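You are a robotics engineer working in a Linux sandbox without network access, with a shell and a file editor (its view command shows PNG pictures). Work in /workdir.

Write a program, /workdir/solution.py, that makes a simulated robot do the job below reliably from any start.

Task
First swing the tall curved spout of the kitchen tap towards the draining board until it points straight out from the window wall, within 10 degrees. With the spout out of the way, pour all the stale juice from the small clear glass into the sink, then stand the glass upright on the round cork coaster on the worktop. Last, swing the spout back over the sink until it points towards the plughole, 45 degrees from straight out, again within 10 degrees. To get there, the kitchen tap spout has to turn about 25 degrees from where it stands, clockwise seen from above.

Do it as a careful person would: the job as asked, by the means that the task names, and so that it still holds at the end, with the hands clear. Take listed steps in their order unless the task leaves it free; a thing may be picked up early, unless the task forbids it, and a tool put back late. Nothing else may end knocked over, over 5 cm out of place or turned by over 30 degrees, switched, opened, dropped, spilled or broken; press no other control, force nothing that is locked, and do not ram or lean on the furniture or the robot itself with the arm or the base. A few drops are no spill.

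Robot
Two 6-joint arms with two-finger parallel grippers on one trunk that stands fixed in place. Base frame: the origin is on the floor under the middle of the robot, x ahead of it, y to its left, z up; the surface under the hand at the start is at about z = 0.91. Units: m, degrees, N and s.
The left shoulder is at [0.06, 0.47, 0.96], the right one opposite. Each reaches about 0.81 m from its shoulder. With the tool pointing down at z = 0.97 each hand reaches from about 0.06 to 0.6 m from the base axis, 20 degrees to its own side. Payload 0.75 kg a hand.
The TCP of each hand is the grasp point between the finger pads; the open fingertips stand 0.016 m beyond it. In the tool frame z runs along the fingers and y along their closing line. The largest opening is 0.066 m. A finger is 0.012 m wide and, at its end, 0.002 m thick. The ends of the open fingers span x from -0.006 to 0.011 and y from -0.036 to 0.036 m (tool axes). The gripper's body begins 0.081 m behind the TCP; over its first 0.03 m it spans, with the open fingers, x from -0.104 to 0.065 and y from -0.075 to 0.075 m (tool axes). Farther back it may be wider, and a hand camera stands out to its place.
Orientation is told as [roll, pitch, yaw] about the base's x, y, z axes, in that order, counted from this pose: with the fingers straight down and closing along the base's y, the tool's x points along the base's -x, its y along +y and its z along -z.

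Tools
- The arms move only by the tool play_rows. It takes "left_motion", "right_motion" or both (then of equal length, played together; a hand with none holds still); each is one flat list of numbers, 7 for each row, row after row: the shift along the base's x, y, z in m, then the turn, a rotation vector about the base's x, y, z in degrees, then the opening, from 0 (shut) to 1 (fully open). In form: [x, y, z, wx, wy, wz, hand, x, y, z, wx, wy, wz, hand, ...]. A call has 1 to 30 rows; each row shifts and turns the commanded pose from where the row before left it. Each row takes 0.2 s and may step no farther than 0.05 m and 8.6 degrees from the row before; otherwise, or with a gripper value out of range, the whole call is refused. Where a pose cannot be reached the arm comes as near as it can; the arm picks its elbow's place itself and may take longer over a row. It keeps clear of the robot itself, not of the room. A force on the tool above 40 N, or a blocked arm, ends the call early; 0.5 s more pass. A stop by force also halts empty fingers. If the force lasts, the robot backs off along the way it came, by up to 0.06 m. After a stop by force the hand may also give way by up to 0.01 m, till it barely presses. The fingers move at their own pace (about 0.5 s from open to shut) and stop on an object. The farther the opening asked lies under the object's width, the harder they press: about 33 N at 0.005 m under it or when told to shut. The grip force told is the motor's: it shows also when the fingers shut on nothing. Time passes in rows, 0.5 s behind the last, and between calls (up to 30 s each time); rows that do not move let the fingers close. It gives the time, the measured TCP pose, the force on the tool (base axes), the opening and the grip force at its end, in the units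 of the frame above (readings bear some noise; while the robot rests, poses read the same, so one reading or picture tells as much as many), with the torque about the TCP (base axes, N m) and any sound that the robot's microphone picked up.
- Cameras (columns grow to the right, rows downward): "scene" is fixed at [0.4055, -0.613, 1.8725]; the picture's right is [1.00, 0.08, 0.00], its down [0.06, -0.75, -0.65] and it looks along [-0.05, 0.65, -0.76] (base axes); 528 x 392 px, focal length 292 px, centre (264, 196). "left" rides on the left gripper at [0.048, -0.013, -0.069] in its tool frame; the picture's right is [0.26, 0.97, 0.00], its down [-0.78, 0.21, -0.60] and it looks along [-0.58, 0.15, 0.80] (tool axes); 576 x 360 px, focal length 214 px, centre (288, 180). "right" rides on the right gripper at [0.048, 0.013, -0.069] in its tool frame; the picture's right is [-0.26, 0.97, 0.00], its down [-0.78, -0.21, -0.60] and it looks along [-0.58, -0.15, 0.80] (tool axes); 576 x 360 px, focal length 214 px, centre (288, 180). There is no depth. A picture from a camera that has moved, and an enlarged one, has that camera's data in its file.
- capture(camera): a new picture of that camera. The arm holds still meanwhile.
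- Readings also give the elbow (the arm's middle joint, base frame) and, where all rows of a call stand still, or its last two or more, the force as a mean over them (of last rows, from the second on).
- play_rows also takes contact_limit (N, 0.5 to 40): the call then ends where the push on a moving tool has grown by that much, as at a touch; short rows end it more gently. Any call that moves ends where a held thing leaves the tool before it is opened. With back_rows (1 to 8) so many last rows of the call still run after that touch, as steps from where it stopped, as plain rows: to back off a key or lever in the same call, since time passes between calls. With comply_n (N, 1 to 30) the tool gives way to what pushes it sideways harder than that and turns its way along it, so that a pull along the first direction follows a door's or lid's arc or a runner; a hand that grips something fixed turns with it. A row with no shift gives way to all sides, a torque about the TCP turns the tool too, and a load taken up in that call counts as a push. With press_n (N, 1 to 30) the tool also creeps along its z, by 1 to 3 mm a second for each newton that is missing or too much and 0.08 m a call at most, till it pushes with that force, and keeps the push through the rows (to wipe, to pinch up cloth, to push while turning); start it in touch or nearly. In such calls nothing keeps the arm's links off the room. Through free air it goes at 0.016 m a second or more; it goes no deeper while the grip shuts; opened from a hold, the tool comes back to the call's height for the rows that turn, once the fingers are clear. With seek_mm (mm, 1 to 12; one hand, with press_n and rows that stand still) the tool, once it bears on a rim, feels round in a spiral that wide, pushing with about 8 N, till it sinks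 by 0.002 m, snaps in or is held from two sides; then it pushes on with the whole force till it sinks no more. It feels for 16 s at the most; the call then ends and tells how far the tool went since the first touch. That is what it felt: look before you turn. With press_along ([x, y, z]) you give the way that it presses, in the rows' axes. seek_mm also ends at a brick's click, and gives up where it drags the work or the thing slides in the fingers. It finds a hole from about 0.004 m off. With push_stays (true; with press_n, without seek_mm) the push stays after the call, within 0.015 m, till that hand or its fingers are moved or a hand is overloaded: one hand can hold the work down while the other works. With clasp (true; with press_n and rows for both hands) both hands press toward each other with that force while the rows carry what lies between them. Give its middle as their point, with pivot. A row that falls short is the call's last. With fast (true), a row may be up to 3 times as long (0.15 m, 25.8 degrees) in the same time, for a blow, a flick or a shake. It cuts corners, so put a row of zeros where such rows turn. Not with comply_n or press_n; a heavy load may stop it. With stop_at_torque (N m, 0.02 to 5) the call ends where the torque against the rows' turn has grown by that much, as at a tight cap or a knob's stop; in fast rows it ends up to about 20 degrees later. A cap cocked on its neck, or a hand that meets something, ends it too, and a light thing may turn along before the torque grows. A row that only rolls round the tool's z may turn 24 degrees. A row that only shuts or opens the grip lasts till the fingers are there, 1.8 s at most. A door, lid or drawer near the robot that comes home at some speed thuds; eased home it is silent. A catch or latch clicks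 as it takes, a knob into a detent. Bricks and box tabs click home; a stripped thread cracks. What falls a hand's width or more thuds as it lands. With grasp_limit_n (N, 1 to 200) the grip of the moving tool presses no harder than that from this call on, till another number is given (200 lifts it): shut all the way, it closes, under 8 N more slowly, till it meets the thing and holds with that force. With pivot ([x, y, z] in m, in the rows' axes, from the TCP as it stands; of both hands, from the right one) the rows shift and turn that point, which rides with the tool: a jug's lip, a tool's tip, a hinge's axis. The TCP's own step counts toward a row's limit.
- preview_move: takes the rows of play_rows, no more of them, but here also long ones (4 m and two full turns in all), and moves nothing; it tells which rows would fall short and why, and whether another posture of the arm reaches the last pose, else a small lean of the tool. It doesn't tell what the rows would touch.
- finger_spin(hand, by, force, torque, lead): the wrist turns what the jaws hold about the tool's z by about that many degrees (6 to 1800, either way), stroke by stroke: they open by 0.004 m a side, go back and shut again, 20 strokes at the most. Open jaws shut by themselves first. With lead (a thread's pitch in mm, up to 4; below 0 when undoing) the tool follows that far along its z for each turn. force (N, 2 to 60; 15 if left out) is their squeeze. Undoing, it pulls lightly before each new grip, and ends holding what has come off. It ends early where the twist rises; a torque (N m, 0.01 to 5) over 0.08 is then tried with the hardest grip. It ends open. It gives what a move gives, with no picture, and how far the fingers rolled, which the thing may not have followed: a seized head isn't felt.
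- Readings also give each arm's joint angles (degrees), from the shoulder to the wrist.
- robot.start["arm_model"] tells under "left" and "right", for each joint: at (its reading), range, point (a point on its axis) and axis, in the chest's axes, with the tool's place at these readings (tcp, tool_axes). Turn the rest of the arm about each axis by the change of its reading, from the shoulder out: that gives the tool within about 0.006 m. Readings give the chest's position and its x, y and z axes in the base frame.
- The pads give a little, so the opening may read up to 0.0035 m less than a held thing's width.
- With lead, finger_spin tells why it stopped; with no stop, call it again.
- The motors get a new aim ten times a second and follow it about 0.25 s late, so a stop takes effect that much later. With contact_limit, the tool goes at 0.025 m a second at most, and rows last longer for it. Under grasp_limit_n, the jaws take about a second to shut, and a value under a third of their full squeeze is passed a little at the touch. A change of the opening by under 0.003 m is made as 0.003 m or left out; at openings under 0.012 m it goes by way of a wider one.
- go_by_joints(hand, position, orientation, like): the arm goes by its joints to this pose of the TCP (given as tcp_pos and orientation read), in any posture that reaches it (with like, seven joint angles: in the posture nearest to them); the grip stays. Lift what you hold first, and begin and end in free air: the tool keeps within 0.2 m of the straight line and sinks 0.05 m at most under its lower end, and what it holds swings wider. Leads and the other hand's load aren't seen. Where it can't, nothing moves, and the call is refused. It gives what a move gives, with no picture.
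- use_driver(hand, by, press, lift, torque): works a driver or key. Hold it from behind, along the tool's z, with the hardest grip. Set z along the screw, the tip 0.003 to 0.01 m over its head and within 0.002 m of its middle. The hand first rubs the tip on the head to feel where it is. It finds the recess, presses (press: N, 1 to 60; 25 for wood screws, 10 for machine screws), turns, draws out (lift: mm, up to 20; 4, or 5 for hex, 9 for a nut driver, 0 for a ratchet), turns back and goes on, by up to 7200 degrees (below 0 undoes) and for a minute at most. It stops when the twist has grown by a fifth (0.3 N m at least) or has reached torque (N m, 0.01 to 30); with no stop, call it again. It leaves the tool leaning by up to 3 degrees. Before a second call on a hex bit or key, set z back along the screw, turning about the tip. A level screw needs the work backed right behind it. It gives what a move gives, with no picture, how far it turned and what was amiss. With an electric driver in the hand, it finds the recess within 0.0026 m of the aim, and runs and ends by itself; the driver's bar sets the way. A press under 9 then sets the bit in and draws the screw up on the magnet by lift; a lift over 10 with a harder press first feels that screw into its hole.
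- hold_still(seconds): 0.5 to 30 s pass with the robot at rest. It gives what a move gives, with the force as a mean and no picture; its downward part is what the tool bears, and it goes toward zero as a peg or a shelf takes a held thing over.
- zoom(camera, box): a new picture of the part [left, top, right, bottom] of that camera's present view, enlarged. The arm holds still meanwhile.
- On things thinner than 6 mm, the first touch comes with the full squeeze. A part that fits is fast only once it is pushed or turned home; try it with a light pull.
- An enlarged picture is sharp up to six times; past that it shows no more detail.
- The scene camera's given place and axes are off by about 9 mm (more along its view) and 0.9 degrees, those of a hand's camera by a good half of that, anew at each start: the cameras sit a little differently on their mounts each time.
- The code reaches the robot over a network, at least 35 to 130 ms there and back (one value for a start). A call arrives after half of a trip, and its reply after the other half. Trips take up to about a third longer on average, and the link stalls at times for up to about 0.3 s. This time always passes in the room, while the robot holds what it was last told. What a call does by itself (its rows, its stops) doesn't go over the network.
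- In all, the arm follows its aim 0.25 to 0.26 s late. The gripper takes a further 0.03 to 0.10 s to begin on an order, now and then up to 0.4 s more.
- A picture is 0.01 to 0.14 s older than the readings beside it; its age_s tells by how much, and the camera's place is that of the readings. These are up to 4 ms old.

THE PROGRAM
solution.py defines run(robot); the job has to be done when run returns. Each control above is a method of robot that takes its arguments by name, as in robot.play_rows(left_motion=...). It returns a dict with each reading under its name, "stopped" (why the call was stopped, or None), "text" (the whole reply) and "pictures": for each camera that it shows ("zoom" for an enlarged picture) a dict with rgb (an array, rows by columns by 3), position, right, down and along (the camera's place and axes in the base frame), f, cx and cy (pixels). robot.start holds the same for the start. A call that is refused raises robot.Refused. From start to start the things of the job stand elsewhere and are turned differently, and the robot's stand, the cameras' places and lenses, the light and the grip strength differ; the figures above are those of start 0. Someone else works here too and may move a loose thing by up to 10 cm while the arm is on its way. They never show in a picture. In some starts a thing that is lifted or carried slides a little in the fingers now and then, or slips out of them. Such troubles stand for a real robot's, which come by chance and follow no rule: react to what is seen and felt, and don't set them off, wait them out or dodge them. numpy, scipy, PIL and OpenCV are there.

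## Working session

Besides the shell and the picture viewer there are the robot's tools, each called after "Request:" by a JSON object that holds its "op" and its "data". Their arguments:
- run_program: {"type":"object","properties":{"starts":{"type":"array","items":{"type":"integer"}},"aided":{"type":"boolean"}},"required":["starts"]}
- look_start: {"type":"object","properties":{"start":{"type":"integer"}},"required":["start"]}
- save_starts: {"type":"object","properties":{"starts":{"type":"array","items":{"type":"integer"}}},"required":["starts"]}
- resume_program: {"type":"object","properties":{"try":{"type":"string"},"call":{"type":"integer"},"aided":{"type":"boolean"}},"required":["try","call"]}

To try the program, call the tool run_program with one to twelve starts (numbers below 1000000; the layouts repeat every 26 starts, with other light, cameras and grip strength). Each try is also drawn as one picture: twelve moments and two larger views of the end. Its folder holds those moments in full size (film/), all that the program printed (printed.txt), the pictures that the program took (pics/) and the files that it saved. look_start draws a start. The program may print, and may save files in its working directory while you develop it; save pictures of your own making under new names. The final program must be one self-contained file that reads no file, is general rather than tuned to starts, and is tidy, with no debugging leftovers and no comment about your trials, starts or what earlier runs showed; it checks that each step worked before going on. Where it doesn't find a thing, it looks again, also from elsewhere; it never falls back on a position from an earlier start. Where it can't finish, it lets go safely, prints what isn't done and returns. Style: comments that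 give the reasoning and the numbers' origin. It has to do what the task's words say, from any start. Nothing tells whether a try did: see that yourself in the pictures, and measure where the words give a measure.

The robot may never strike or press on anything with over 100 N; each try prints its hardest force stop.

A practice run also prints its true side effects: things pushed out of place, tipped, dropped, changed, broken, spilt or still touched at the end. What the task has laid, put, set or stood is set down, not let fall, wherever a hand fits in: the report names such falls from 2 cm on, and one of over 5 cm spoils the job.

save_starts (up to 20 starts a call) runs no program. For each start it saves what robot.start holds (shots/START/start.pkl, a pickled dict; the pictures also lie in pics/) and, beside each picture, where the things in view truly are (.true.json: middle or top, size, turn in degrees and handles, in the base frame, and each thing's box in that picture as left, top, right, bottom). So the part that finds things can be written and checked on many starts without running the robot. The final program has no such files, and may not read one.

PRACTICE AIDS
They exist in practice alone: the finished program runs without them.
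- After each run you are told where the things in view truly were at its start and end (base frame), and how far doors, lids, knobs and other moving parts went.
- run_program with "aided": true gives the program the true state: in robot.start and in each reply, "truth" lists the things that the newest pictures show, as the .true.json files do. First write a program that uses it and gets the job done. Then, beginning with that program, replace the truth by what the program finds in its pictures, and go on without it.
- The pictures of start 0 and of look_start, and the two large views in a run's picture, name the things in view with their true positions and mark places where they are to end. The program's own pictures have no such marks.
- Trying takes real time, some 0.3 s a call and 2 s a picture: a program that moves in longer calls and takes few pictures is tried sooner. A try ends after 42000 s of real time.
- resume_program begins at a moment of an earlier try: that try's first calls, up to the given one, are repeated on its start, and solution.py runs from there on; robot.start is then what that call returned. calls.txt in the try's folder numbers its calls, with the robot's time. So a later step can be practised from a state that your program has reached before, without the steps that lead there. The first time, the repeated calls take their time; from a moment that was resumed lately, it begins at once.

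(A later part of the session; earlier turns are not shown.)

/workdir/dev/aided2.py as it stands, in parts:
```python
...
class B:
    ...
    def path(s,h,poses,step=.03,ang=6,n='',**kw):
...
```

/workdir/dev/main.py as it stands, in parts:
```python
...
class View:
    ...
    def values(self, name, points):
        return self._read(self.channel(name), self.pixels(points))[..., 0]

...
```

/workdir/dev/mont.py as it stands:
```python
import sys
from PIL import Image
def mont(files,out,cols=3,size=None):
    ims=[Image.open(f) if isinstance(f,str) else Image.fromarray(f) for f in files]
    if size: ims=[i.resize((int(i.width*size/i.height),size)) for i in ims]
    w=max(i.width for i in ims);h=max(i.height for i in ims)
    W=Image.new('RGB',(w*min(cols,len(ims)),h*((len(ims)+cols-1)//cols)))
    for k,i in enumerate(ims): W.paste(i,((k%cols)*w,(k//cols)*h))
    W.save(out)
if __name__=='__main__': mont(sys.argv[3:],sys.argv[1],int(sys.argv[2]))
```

Request:
{"op": "run_program", "data": {"starts": [0,1], "aided": true}}

```text
start 0: the program ran to its end; ended at 85 s after 52 calls; force stops 1, the hardest at 40 N; side effects: none; picture: runs/007_start0/film.png
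truly, at the start (base frame, m): kitchen tap spout middle [0.696, 0.309, 1.279], turned to 25.0 degrees (shut 0.0, open 60.0); small glass middle [0.359, -0.223, 0.948], turned 163.0 degrees; kitchen sink top [0.56, 0.098, 0.748], turned -90.0 degrees; coaster middle [0.503, -0.347, 0.913], turned -178.0 degrees; cutlery top drawer middle [0.476, -0.458, 0.779], slid to 0.0 (shut 0.0, open 0.42); dish cloth middle [0.667, 0.489, 0.932], its own corners [[0.576, 0.519, 0.918], [0.657, 0.452, 0.918], [0.791, 0.464, 0.918], [0.705, 0.522, 0.957]], 28% lying open
truly, at the end (base frame, m): kitchen tap spout middle [0.692, 0.318, 1.279], turned to 18.6 degrees (shut 0.0, open 60.0); small glass middle [0.359, -0.223, 0.948], turned 163.0 degrees; kitchen sink top [0.56, 0.098, 0.748], turned -90.0 degrees; coaster middle [0.503, -0.347, 0.913], turned -178.0 degrees; cutlery top drawer middle [0.476, -0.458, 0.779], slid to 0.0 (shut 0.0, open 0.42); dish cloth middle [0.667, 0.489, 0.932], its own corners [[0.576, 0.519, 0.918], [0.657, 0.452, 0.918], [0.791, 0.464, 0.918], [0.705, 0.522, 0.957]], 28% lying open
truly, parts that move: kitchen tap spout turns from 0 (shut) to 60 (open) degrees: 25 at the start, 15.9 to 25 on the way, 18.6 at the end; cutlery top drawer slides from 0 (shut) to 420 (open) mm: 0 at the start, 0 to 0 on the way, 0 at the end; kitchen tap lever turns from 0 (shut) to 40 (open) degrees: 0 at the start, 0 to 0 on the way, 0 at the end
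Stopped: the spout stays at 18 degrees. Not done: swing the spout aside; pour the juice into the sink; stand the glass on the coaster; swing the spout back.

start 1: the program ran to its end; ended at 141 s after 94 calls; force stops 0; side effects: none; picture: runs/007_start1/film.png
truly, at the start (base frame, m): kitchen tap spout middle [0.696, 0.309, 1.279], turned to 25.0 degrees (shut 0.0, open 60.0); small glass middle [0.32, -0.176, 0.948], turned 51.0 degrees; kitchen sink top [0.56, 0.098, 0.748], turned -90.0 degrees; coaster middle [0.368, -0.433, 0.913], turned -86.0 degrees; cutlery top drawer middle [0.476, -0.458, 0.779], slid to 0.0 (shut 0.0, open 0.42); dish cloth middle [0.667, 0.489, 0.932], its own corners [[0.576, 0.519, 0.918], [0.657, 0.452, 0.918], [0.791, 0.464, 0.918], [0.705, 0.522, 0.957]], 28% lying open
truly, at the end (base frame, m): kitchen tap spout middle [0.688, 0.337, 1.279], turned to 5.7 degrees (shut 0.0, open 60.0); small glass middle [0.313, -0.174, 0.948], turned 61.0 degrees; kitchen sink top [0.56, 0.098, 0.748], turned -90.0 degrees; coaster middle [0.368, -0.433, 0.913], turned -86.0 degrees; cutlery top drawer middle [0.476, -0.458, 0.779], slid to 0.0 (shut 0.0, open 0.42); dish cloth middle [0.667, 0.489, 0.932], its own corners [[0.576, 0.519, 0.918], [0.657, 0.452, 0.918], [0.791, 0.464, 0.918], [0.705, 0.522, 0.957]], 28% lying open
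truly, parts that move: kitchen tap spout turns from 0 (shut) to 60 (open) degrees: 25 at the start, 1.1 to 25 on the way, 5.7 at the end; cutlery top drawer slides from 0 (shut) to 420 (open) mm: 0 at the start, 0 to 0 on the way, 0 at the end; kitchen tap lever turns from 0 (shut) to 40 (open) degrees: 0 at the start, 0 to 0 on the way, 0 at the end; cutlery second drawer slides from 0 (shut) to 420 (open) mm: 0 at the start, 0 to 0 on the way, 0 at the end
Stopped: the coaster does not show under the glass. Not done: stand the glass on the coaster; swing the spout back.
```

```bash
cd /workdir && cut -c1-190 runs/007_start0/log.txt | head -40; echo; cut -c1-200 runs/007_start1/log.txt | sed -n '9,105p'
```

```text
     fit view/camera_shift [-0.0077, 0.0054, 0.001] 0.54 (0.00) 0.0s
1 capture scene locate_sink/scene_view G[0.359, -0.223, 0.948] tilt0 z0.91 C[0.503, -0.347]
     fit find_sink [0.5894, 0.0974, -0.945] 0.69 (0.00) 0.3s
2 capture scene locate/scene_view G[0.359, -0.223, 0.948] tilt0 z0.91 C[0.503, -0.347]
     fit fits [0.5229, -0.3519, 0.916, 0.0, 0.0, 0.04] 0.41 (0.26) 0.2s
3 zoom scene locate/enlarged G[0.359, -0.223, 0.948] tilt0 z0.91 C[0.503, -0.347]
     fit fits [0.5244, -0.3503, 0.9082, 1.06, -1.33, 0.04] 0.60 (0.00) 0.4s
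4 zoom scene swing_spout/see_spout/enlarged S25.0
     fit see_spout/find_spout [0.8077, 0.3562, 1.2152, 23.3] 0.74 (0.73) 0.4s
5 t5.1 swing_spout/grip_spout l n13 d[173, -195, 62] at[474, 277, 1221] F[0, 0, 6] o66.0 g0 q[-13, 103, -70, 42]  
6 capture left swing_spout/grip_spout/look S25.0
     fit grip_spout/look/view/camera_shift [-0.0023, -0.0038, 0.0027] 0.52 (0.00) 0.0s
     fit grip_spout/sight_spout [0.6159, 0.2601, 1.245, -2.7, -1.9, 25.1] 0.56 (0.53) 1.1s
7 t7.5 swing_spout/grip_spout l n3 d[70, -16, -1] at[541, 258, 1214] F[-11, 6, -5] o66.0 g0 q[-1, 91, -68, 37]  
8 capture left swing_spout/grip_spout/look S25.0
     fit grip_spout/sight_spout [0.6236, 0.2779, 1.2067, -3.7, -2.9, 22.3] 0.60 (0.00) 0.9s
9 t10.8 swing_spout/grip_spout l n8 d[84, 18, 6] at[625, 276, 1218] F[-16, 7, -6] o66.0 g0 q[12, 74, -56, 32]  
10 t13.9 swing_spout/grip_spout/grip l n3 d[0, 0, 0] at[626, 274, 1219] F[-13, 5, 0] o9.6 g18 q[12, 74, -55, 31]  
11 t16.4 swing_spout/leave_spout/grip l n3 d[0, 0, 0] at[626, 275, 1219] F[-6, 4, -5] o65.8 g0 q[12, 74, -56, 32]  
12 t18.4 swing_spout/leave_spout l n7 d[-120, 2, 0] at[514, 274, 1211] F[13, -9, 5] o65.8 g0 q[-7, 98, -69, 38]  
13 t21.6 swing_spout/leave_spout/park l n13 d[-214, 195, -53] at[294, 473, 1171] F[1, -1, 0] o65.8 g0 q[-21, 89, 0, 110]  
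14 zoom scene swing_spout/see_spout/enlarged S20.3
     fit see_spout/find_spout [0.8069, 0.3541, 1.2158, 18.6] 0.74 (0.45) 0.4s
15 t25.3 swing_spout/grip_spout l n13 d[172, -184, 49] at[463, 292, 1224] F[0, 1, 6] o65.8 g0 q[-16, 105, -69, 42]  
16 capture left swing_spout/grip_spout/look S20.3
     fit grip_spout/sight_spout [0.6046, 0.2982, 1.1964, -1.05, -3.5, 14.4] 0.57 (0.55) 1.1s
17 t27.7 swing_spout/grip_spout l n3 d[73, 8, -4] at[535, 297, 1213] F[-11, 6, -6] o65.8 g0 q[-6, 97, -66, 32]  
18 capture left swing_spout/grip_spout/look S20.3
     fit grip_spout/sight_spout [0.6127, 0.2986, 1.232, -3.6, 2.6, 15.5] 0.58 (0.49) 1.0s
19 t30.9 swing_spout/grip_spout l n8 d[89, 1, 7] at[625, 295, 1220] F[-15, 6, -6] o65.8 g0 q[10, 77, -54, 29]  
20 t32.5 swing_spout/grip_spout/grip l n3 d[0, 0, 0] at[624, 290, 1219] F[-20, 9, -4] o9.1 g33 q[10, 76, -53, 29]  
21 t35.0 swing_spout/leave_spout/grip l n3 d[0, 0, 0] at[624, 289, 1219] F[-6, 3, -5] o65.8 g0 q[10, 76, -53, 29]  
22 t37.0 swing_spout/leave_spout l n7 d[-120, 2, 0] at[513, 295, 1212] F[14, -7, 5] o65.8 g0 q[-9, 100, -67, 35]  
23 t40.2 swing_spout/leave_spout/park l n13 d[-213, 175, -53] at[293, 473, 1172] F[-7, -1, -11] o65.8 g0 q[-21, 89, 0, 110]  
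24 zoom scene swing_spout/see_spout/enlarged S16.0
     fit see_spout/find_spout [0.8069, 0.3552, 1.2154, 14.3] 0.76 (0.47) 0.4s
25 t43.9 swing_spout/grip_spout l n13 d[169, -168, 48] at[462, 310, 1223] F[0, 1, 7] o65.8 g0 q[-18, 107, -67, 39]  
26 capture left swing_spout/grip_spout/look S16.0
     fit grip_spout/sight_spout [0.6062, 0.2895, 1.2472, -3.1, -3.7, 15.3] 0.54 (0.51) 1.0s
27 t46.3 swing_spout/grip_spout l n3 d[69, -19, -3] at[529, 287, 1212] F[-12, 5, -5] o65.8 g0 q[-6, 97, -67, 34]  

     fit see_spout/find_spout [0.7738, 0.3449, 1.1971, 25.5] 0.59 (0.54) 0.5s
5 t5.1 swing_spout/grip_spout l n13 d[142, -219, 62] at[442, 253, 1220] F[-1, 1, 4] o66.0 g0 q[-13, 103, -73, 52]  
6 capture left swing_spout/grip_spout/look S25.0
     fit grip_spout/look/view/camera_shift [0.0053, -0.0022, -0.0029] 0.41 (0.00) 0.0s
     fit grip_spout/sight_spout [0.592, 0.2586, 1.2491, -0.525, 3.7, 26.9] 0.53 (0.44) 1.1s
7 t7.5 swing_spout/grip_spout l n3 d[70, 4, 0] at[510, 255, 1215] F[-11, 7, -7] o66.0 g0 q[-4, 95, -70, 43]  
8 capture left swing_spout/grip_spout/look S25.0
     fit grip_spout/sight_spout [0.589, 0.2577, 1.2364, 1.125, 0.2625, 25.9] 0.55 (0.41) 0.9s
9 t10.7 swing_spout/grip_spout l n8 d[85, 2, 5] at[596, 257, 1218] F[-14, 8, -7] o66.0 g0 q[9, 78, -64, 37]  
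10 t12.3 swing_spout/grip_spout/grip l n3 d[0, 0, 0] at[597, 256, 1218] F[-10, 8, 0] o18.0 g20 q[9, 78, -63, 36]  
11 t15.3 swing_spout l n12 d[-20, 77, 0] at[582, 330, 1218] F[16, -9, 8] o17.4 g20 q[0, 90, -61, 28]  
12 t16.1 swing_spout l n1 d[-5, 4, 1] at[580, 338, 1218] F[29, -9, 14] o17.4 g20 q[-1, 91, -61, 27]  
13 t18.6 swing_spout/leave_spout/grip l n3 d[0, 0, 0] at[580, 338, 1218] F[-2, 1, -2] o65.4 g0 q[-1, 91, -61, 27]  
14 t20.4 swing_spout/leave_spout l n6 d[-120, -2, 0] at[458, 331, 1218] F[11, -4, 6] o65.4 g0 q[-21, 110, -67, 38]  
15 t23.6 swing_spout/leave_spout/park l n13 d[-158, 139, -60] at[294, 473, 1166] F[-8, -2, -12] o65.4 g0 q[-21, 90, 0, 110]  
16 zoom scene swing_spout/see_spout/enlarged S1.6
     fit see_spout/find_spout [0.7574, 0.3392, 1.211, -1.5] 0.46 (0.41) 0.5s
17 t27.5 swing_spout/grip_spout l n13 d[112, -130, 54] at[406, 347, 1222] F[-1, 0, 6] o65.4 g0 q[-31, 117, -66, 44]  
18 capture left swing_spout/grip_spout/look S1.6
     fit grip_spout/sight_spout [0.555, 0.3406, 1.23, 0.2625, 1.0875, 1.3] 0.60 (0.48) 1.2s
19 t30.0 swing_spout/grip_spout l n3 d[70, -8, -2] at[474, 338, 1213] F[-9, 4, -6] o65.4 g0 q[-19, 110, -67, 35]  
20 capture left swing_spout/grip_spout/look S1.6
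     fit grip_spout/sight_spout [0.5512, 0.3424, 1.204, 2.2, 1.0125, 3.6] 0.53 (0.00) 1.0s
21 t33.2 swing_spout/grip_spout l n8 d[90, 4, 7] at[564, 341, 1219] F[-12, 4, -6] o65.4 g0 q[-4, 94, -60, 28]  
22 t34.9 swing_spout/grip_spout/grip l n3 d[0, 0, 0] at[565, 340, 1219] F[-14, 6, -1] o21.4 g20 q[-4, 94, -60, 28]  
23 t36.2 swing_spout l n4 d[0, -20, 0] at[566, 324, 1220] F[-9, 8, 0] o20.8 g19 q[-3, 92, -63, 30]  
24 t37.1 swing_spout l n1 d[-1, -4, 0] at[566, 323, 1220] F[-4, 10, 0] o20.8 g20 q[-2, 92, -63, 30]  
25 t39.3 swing_spout/leave_spout/grip l n3 d[0, 0, 0] at[566, 323, 1220] F[-2, 2, -2] o66.0 g0 q[-2, 92, -63, 30]  
26 t41.1 swing_spout/leave_spout l n6 d[-120, -2, 0] at[451, 312, 1218] F[10, -6, 6] o66.0 g0 q[-20, 110, -69, 42]  
27 t44.3 swing_spout/leave_spout/park l n13 d[-150, 158, -60] at[293, 474, 1165] F[-8, -1, -12] o66.0 g0 q[-21, 90, 0, 110]  
28 zoom scene swing_spout/see_spout/enlarged S5.7
     fit see_spout/find_spout [0.7819, 0.3445, 1.2062, 2.5] 0.48 (0.48) 0.4s
29 capture scene take_glass/locate/scene_view G[0.32, -0.176, 0.948] tilt0 z0.91 C[0.368, -0.433]
     fit locate/fits [0.3359, -0.2082, 0.91, 0.0, 0.0, 0.01] 0.40 (0.37) 0.2s
30 zoom scene take_glass/locate/enlarged G[0.32, -0.176, 0.948] tilt0 z0.91 C[0.368, -0.433]
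     fit locate/fits [0.3172, -0.1799, 0.8989, -1.7, -3.7, 0.0362] 0.41 (0.00) 0.3s
31 t48.2 take_glass/survey_glass r n11 d[-62, 209, -109] at[239, -264, 1049] F[5, 5, 5] o66.0 g0 q[-33, 126, 0, 62]  
32 capture right take_glass/survey_glass/look G[0.32, -0.176, 0.948] tilt0 z0.91 C[0.368, -0.433]
     fit survey_glass/find/fits [0.3311, -0.1606, 0.8975, -2.5, 0.8286, 0.0453] 0.40 (0.40) 0.8s
33 t51.0 take_glass/close_in r n6 d[30, 32, -54] at[267, -230, 1000] F[1, -1, 7] o66.0 g0 q[-29, 138, -2, 32]  
34 capture right take_glass/close_in/look G[0.32, -0.176, 0.948] tilt0 z0.91 C[0.368, -0.433]
     fit close_in/find/fits [0.3171, -0.168, 0.9175, -3.4, -1.4554, 0.0355] 0.47 (0.00) 0.4s
35 t52.7 take_glass/close_in r n2 d[-2, 3, -24] at[264, -227, 975] F[0, -3, 8] o66.0 g0 q[-29, 146, 0, 18]  
36 capture right take_glass/close_in/look G[0.32, -0.176, 0.948] tilt0 z0.91 C[0.368, -0.433]
     fit close_in/find/fits [0.3146, -0.1663, 0.918, -2.3, -4.5, 0.0218] 0.48 (0.00) 0.3s
37 t54.4 take_glass/close_in r n3 d[19, 27, -12] at[281, -202, 956] F[-6, -10, 0] o66.0 g0 q[-19, 142, -1, 13]  
38 t55.2 take_glass/close_in r n1 d[2, 3, 7] at[283, -197, 962] F[-6, -5, -1] o66.0 g0 q[-19, 141, 1, 13]  
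39 capture right take_glass/close_in/look G[0.32, -0.176, 0.948] tilt0 z0.91 C[0.368, -0.433]
     fit close_in/find/fits [0.3147, -0.1674, 0.9168, -3.1, -3.7, 0.0226] 0.47 (0.00) 0.3s
40 t56.6 take_glass/close_in r n2 d[15, 15, -5] at[297, -184, 958] F[-8, -9, 0] o66.0 g0 q[-15, 139, 3, 11]  
41 t57.4 take_glass/close_in r n1 d[1, 2, -1] at[300, -184, 957] F[-6, -9, 1] o66.0 g0 q[-14, 138, -2, 11]  
42 t58.2 take_glass/close_in r n1 d[-1, 2, 0] at[299, -182, 957] F[-7, -8, 2] o66.0 g0 q[-14, 138, 1, 11]  
43 capture right take_glass/close_in/look G[0.32, -0.176, 0.948] tilt0 z0.91 C[0.368, -0.433]
     fit close_in/find/fits [0.3141, -0.1691, 0.9153, -4.9, -1.28, 0.0362] 0.48 (0.00) 0.3s
44 t60.0 take_glass/close_in r n4 d[17, 19, -2] at[315, -163, 955] F[-9, -9, 1] o66.0 g0 q[-9, 134, 2, 11]  
45 t61.4 take_glass/lift/grip r n3 d[0, 0, 0] at[316, -162, 955] F[-7, -7, 2] o53.3 g20 q[-9, 134, 2, 11]  
46 t63.0 take_glass/lift r n5 d[0, 0, 32] at[316, -161, 971] F[2, 3, -13] o53.3 g20 q[-10, 130, 0, 17]  
47 t64.0 take_glass/lift r n2 d[-1, -1, 16] at[316, -162, 988] F[4, 4, -13] o53.3 g20 q[-13, 130, 0, 18]  
48 t67.1 pour r n12 d[143, 188, -1] at[460, 25, 994] F[-12, -18, -5] o53.3 g20 q[29, 73, 0, 32]  
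49 t73.7 pour/tip r n30 d[5, 27, 46] at[466, 58, 1012] F[18, 19, -4] o53.0 g20 q[33, 71, 55, 29]  
50 t78.1 pour/tip r n19 d[14, -23, 55] at[482, 36, 1085] F[9, 9, 0] o53.0 g20 q[32, 82, 130, 44]  
51 t81.1 pour r n12 d[0, 0, 0] at[482, 36, 1085] F[7, 7, -1] o53.0 g20 q[32, 82, 130, 44]  
52 t86.5 pour/tip r n24 d[-23, -9, -98] at[458, 24, 974] F[18, 20, -1] o53.0 g20 q[32, 68, 0, 40]  
53 capture right pour/juice_is_left/look G[0.461, 0.01, 0.969] tilt7 z0.926 C[0.368, -0.433]
54 t92.0 stand_on_coaster/sight_coaster r n24 d[-224, -401, 13] at[236, -376, 1020] F[9, 6, 4] o51.8 g20 q[-66, 152, 1, 45]  
55 t93.0 stand_on_coaster/sight_coaster r n2 d[-2, -1, -33] at[232, -379, 993] F[-8, -7, 5] o51.2 g19 q[-66, 157, -1, 43]  
56 capture right stand_on_coaster/sight_coaster/look G[0.225, -0.382, 0.987] tilt6 z0.945 C[0.368, -0.433]
     fit sight_coaster/fits [0.3746, -0.4285, 0.9334, -4.6, -3.0, 0.04] 0.39 (0.00) 0.8s
57 t96.4 stand_on_coaster r n9 d[123, -52, -6] at[351, -429, 980] F[-12, -1, -3] o51.2 g18 q[-34, 147, 0, 24]  
58 t97.2 stand_on_coaster r n1 d[4, -2, -2] at[358, -432, 983] F[-4, 1, 5] o51.2 g18 q[-34, 147, 0, 21]  
59 t98.0 stand_on_coaster r n1 d[-3, 1, -5] at[355, -432, 977] F[3, -1, 5] o50.8 g18 q[-34, 148, -1, 20]  
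60 capture right stand_on_coaster/look G[0.349, -0.436, 0.97] tilt6 z0.929 C[0.368, -0.433]
     fit find/fits [0.3688, -0.4346, 0.9205, 0.215, 2.8, 0.04] 0.14 (0.08) 0.3s
61 t99.2 stand_on_coaster r n1 d[0, 1, 10] at[353, -431, 979] F[1, -1, -11] o50.8 g17 q[-34, 147, 0, 23]  
62 t101.0 stand_on_coaster/sight_coaster r n6 d[-103, 53, 8] at[254, -380, 993] F[12, 5, 2] o50.8 g18 q[-60, 156, 3, 38]  
63 capture right stand_on_coaster/sight_coaster/look G[0.247, -0.383, 0.988] tilt6 z0.946 C[0.368, -0.433]
     fit sight_coaster/fits [0.3758, -0.4304, 0.9314, -4.5, -4.9, 0.04] 0.43 (0.25) 1.0s
64 t103.8 stand_on_coaster r n6 d[102, -53, -6] at[348, -430, 985] F[-11, 0, -3] o50.8 g17 q[-36, 148, 0, 24]  
65 t104.8 stand_on_coaster r n2 d[8, -3, -7] at[357, -433, 979] F[-10, -2, -3] o50.8 g17 q[-33, 148, 0, 21]  
66 capture right stand_on_coaster/look G[0.351, -0.437, 0.972] tilt6 z0.931 C[0.368, -0.433]
     fit find/fits [0.3704, -0.4363, 0.9205, 0.845, -1.36, 0.04] 0.13 (0.11) 0.3s
67 t106.0 stand_on_coaster r n1 d[-1, 1, 8] at[357, -434, 980] F[4, 0, -12] o50.8 g18 q[-33, 147, -1, 22]  
68 t107.8 stand_on_coaster/sight_coaster r n6 d[-106, 55, 7] at[256, -379, 996] F[12, 4, 3] o50.5 g16 q[-59, 155, 1, 38]  
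69 capture right stand_on_coaster/sight_coaster/look G[0.248, -0.383, 0.99] tilt7 z0.948 C[0.368, -0.433]
     fit sight_coaster/fits [0.3712, -0.4278, 0.9328, -6.0, -3.8, 0.04] 0.41 (0.26) 1.1s
70 t110.8 stand_on_coaster r n6 d[95, -52, -9] at[346, -428, 985] F[-12, 1, -4] o50.5 g17 q[-37, 148, 0, 23]  
71 t111.6 stand_on_coaster r n1 d[6, -2, -7] at[353, -431, 979] F[-9, 0, 1] o50.5 g17 q[-34, 148, 1, 21]  
72 capture right stand_on_coaster/look G[0.345, -0.435, 0.972] tilt6 z0.93 C[0.368, -0.433]
     fit find/fits [0.3686, -0.4349, 0.9225, -3.2, -0.295, 0.04] 0.14 (0.10) 0.4s
73 t112.8 stand_on_coaster r n1 d[-2, 1, 8] at[352, -432, 980] F[4, -2, -12] o50.5 g17 q[-34, 147, 0, 23]  
74 t114.7 stand_on_coaster/sight_coaster r n6 d[-106, 54, 8] at[251, -376, 996] F[11, 5, 2] o50.5 g17 q[-60, 155, -1, 38]  
75 t115.5 stand_on_coaster/sight_coaster r n1 d[-5, -2, -9] at[245, -378, 987] F[12, 4, 2] o50.5 g17 q[-61, 157, -1, 39]  
76 capture right stand_on_coaster/sight_coaster/look G[0.237, -0.382, 0.981] tilt6 z0.939 C[0.368, -0.433]
     fit sight_coaster/fits [0.3739, -0.4273, 0.9322, -4.7, -4.0, 0.04] 0.40 (0.00) 1.1s
77 t119.3 stand_on_coaster r n9 d[109, -52, 0] at[350, -432, 984] F[-11, -3, -4] o50.5 g17 q[-36, 148, 1, 23]  
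78 t120.1 stand_on_coaster r n1 d[4, 2, -6] at[356, -430, 981] F[-6, -3, 2] o50.5 g17 q[-34, 148, 0, 21]  
79 capture right stand_on_coaster/look G[0.348, -0.434, 0.975] tilt6 z0.933 C[0.368, -0.433]
```

```bash
cd /workdir && cat > dev/lg.py <<'EOF'
import sys,pickle,numpy as np,cv2
sys.path.insert(0,'/workdir/dev')
from mont import mont
def load(run): return pickle.load(open(f'/workdir/runs/{run}/log.pkl','rb'))
def calls(L): return {e['n']:e for e in L if e['kind']=='call'}
def pic(e): return list(e['r']['pictures'].values())[0]
def tr(e,n): return ([t for t in e['r'].get('truth',[]) if t['name']==n]+[None])[0]
if __name__=='__main__':
    ims=[]
    for a in sys.argv[2:]:
        if 'start' in a: C=calls(load(a))
        else: ims.append(pic(C[int(a)])['rgb'])
    mont(ims,'/workdir/pics/a.png',int(sys.argv[1]))
EOF
python dev/lg.py 3 007_start1 6 8 32 34 43 53 56 60 66
```

```text
(no output)
```

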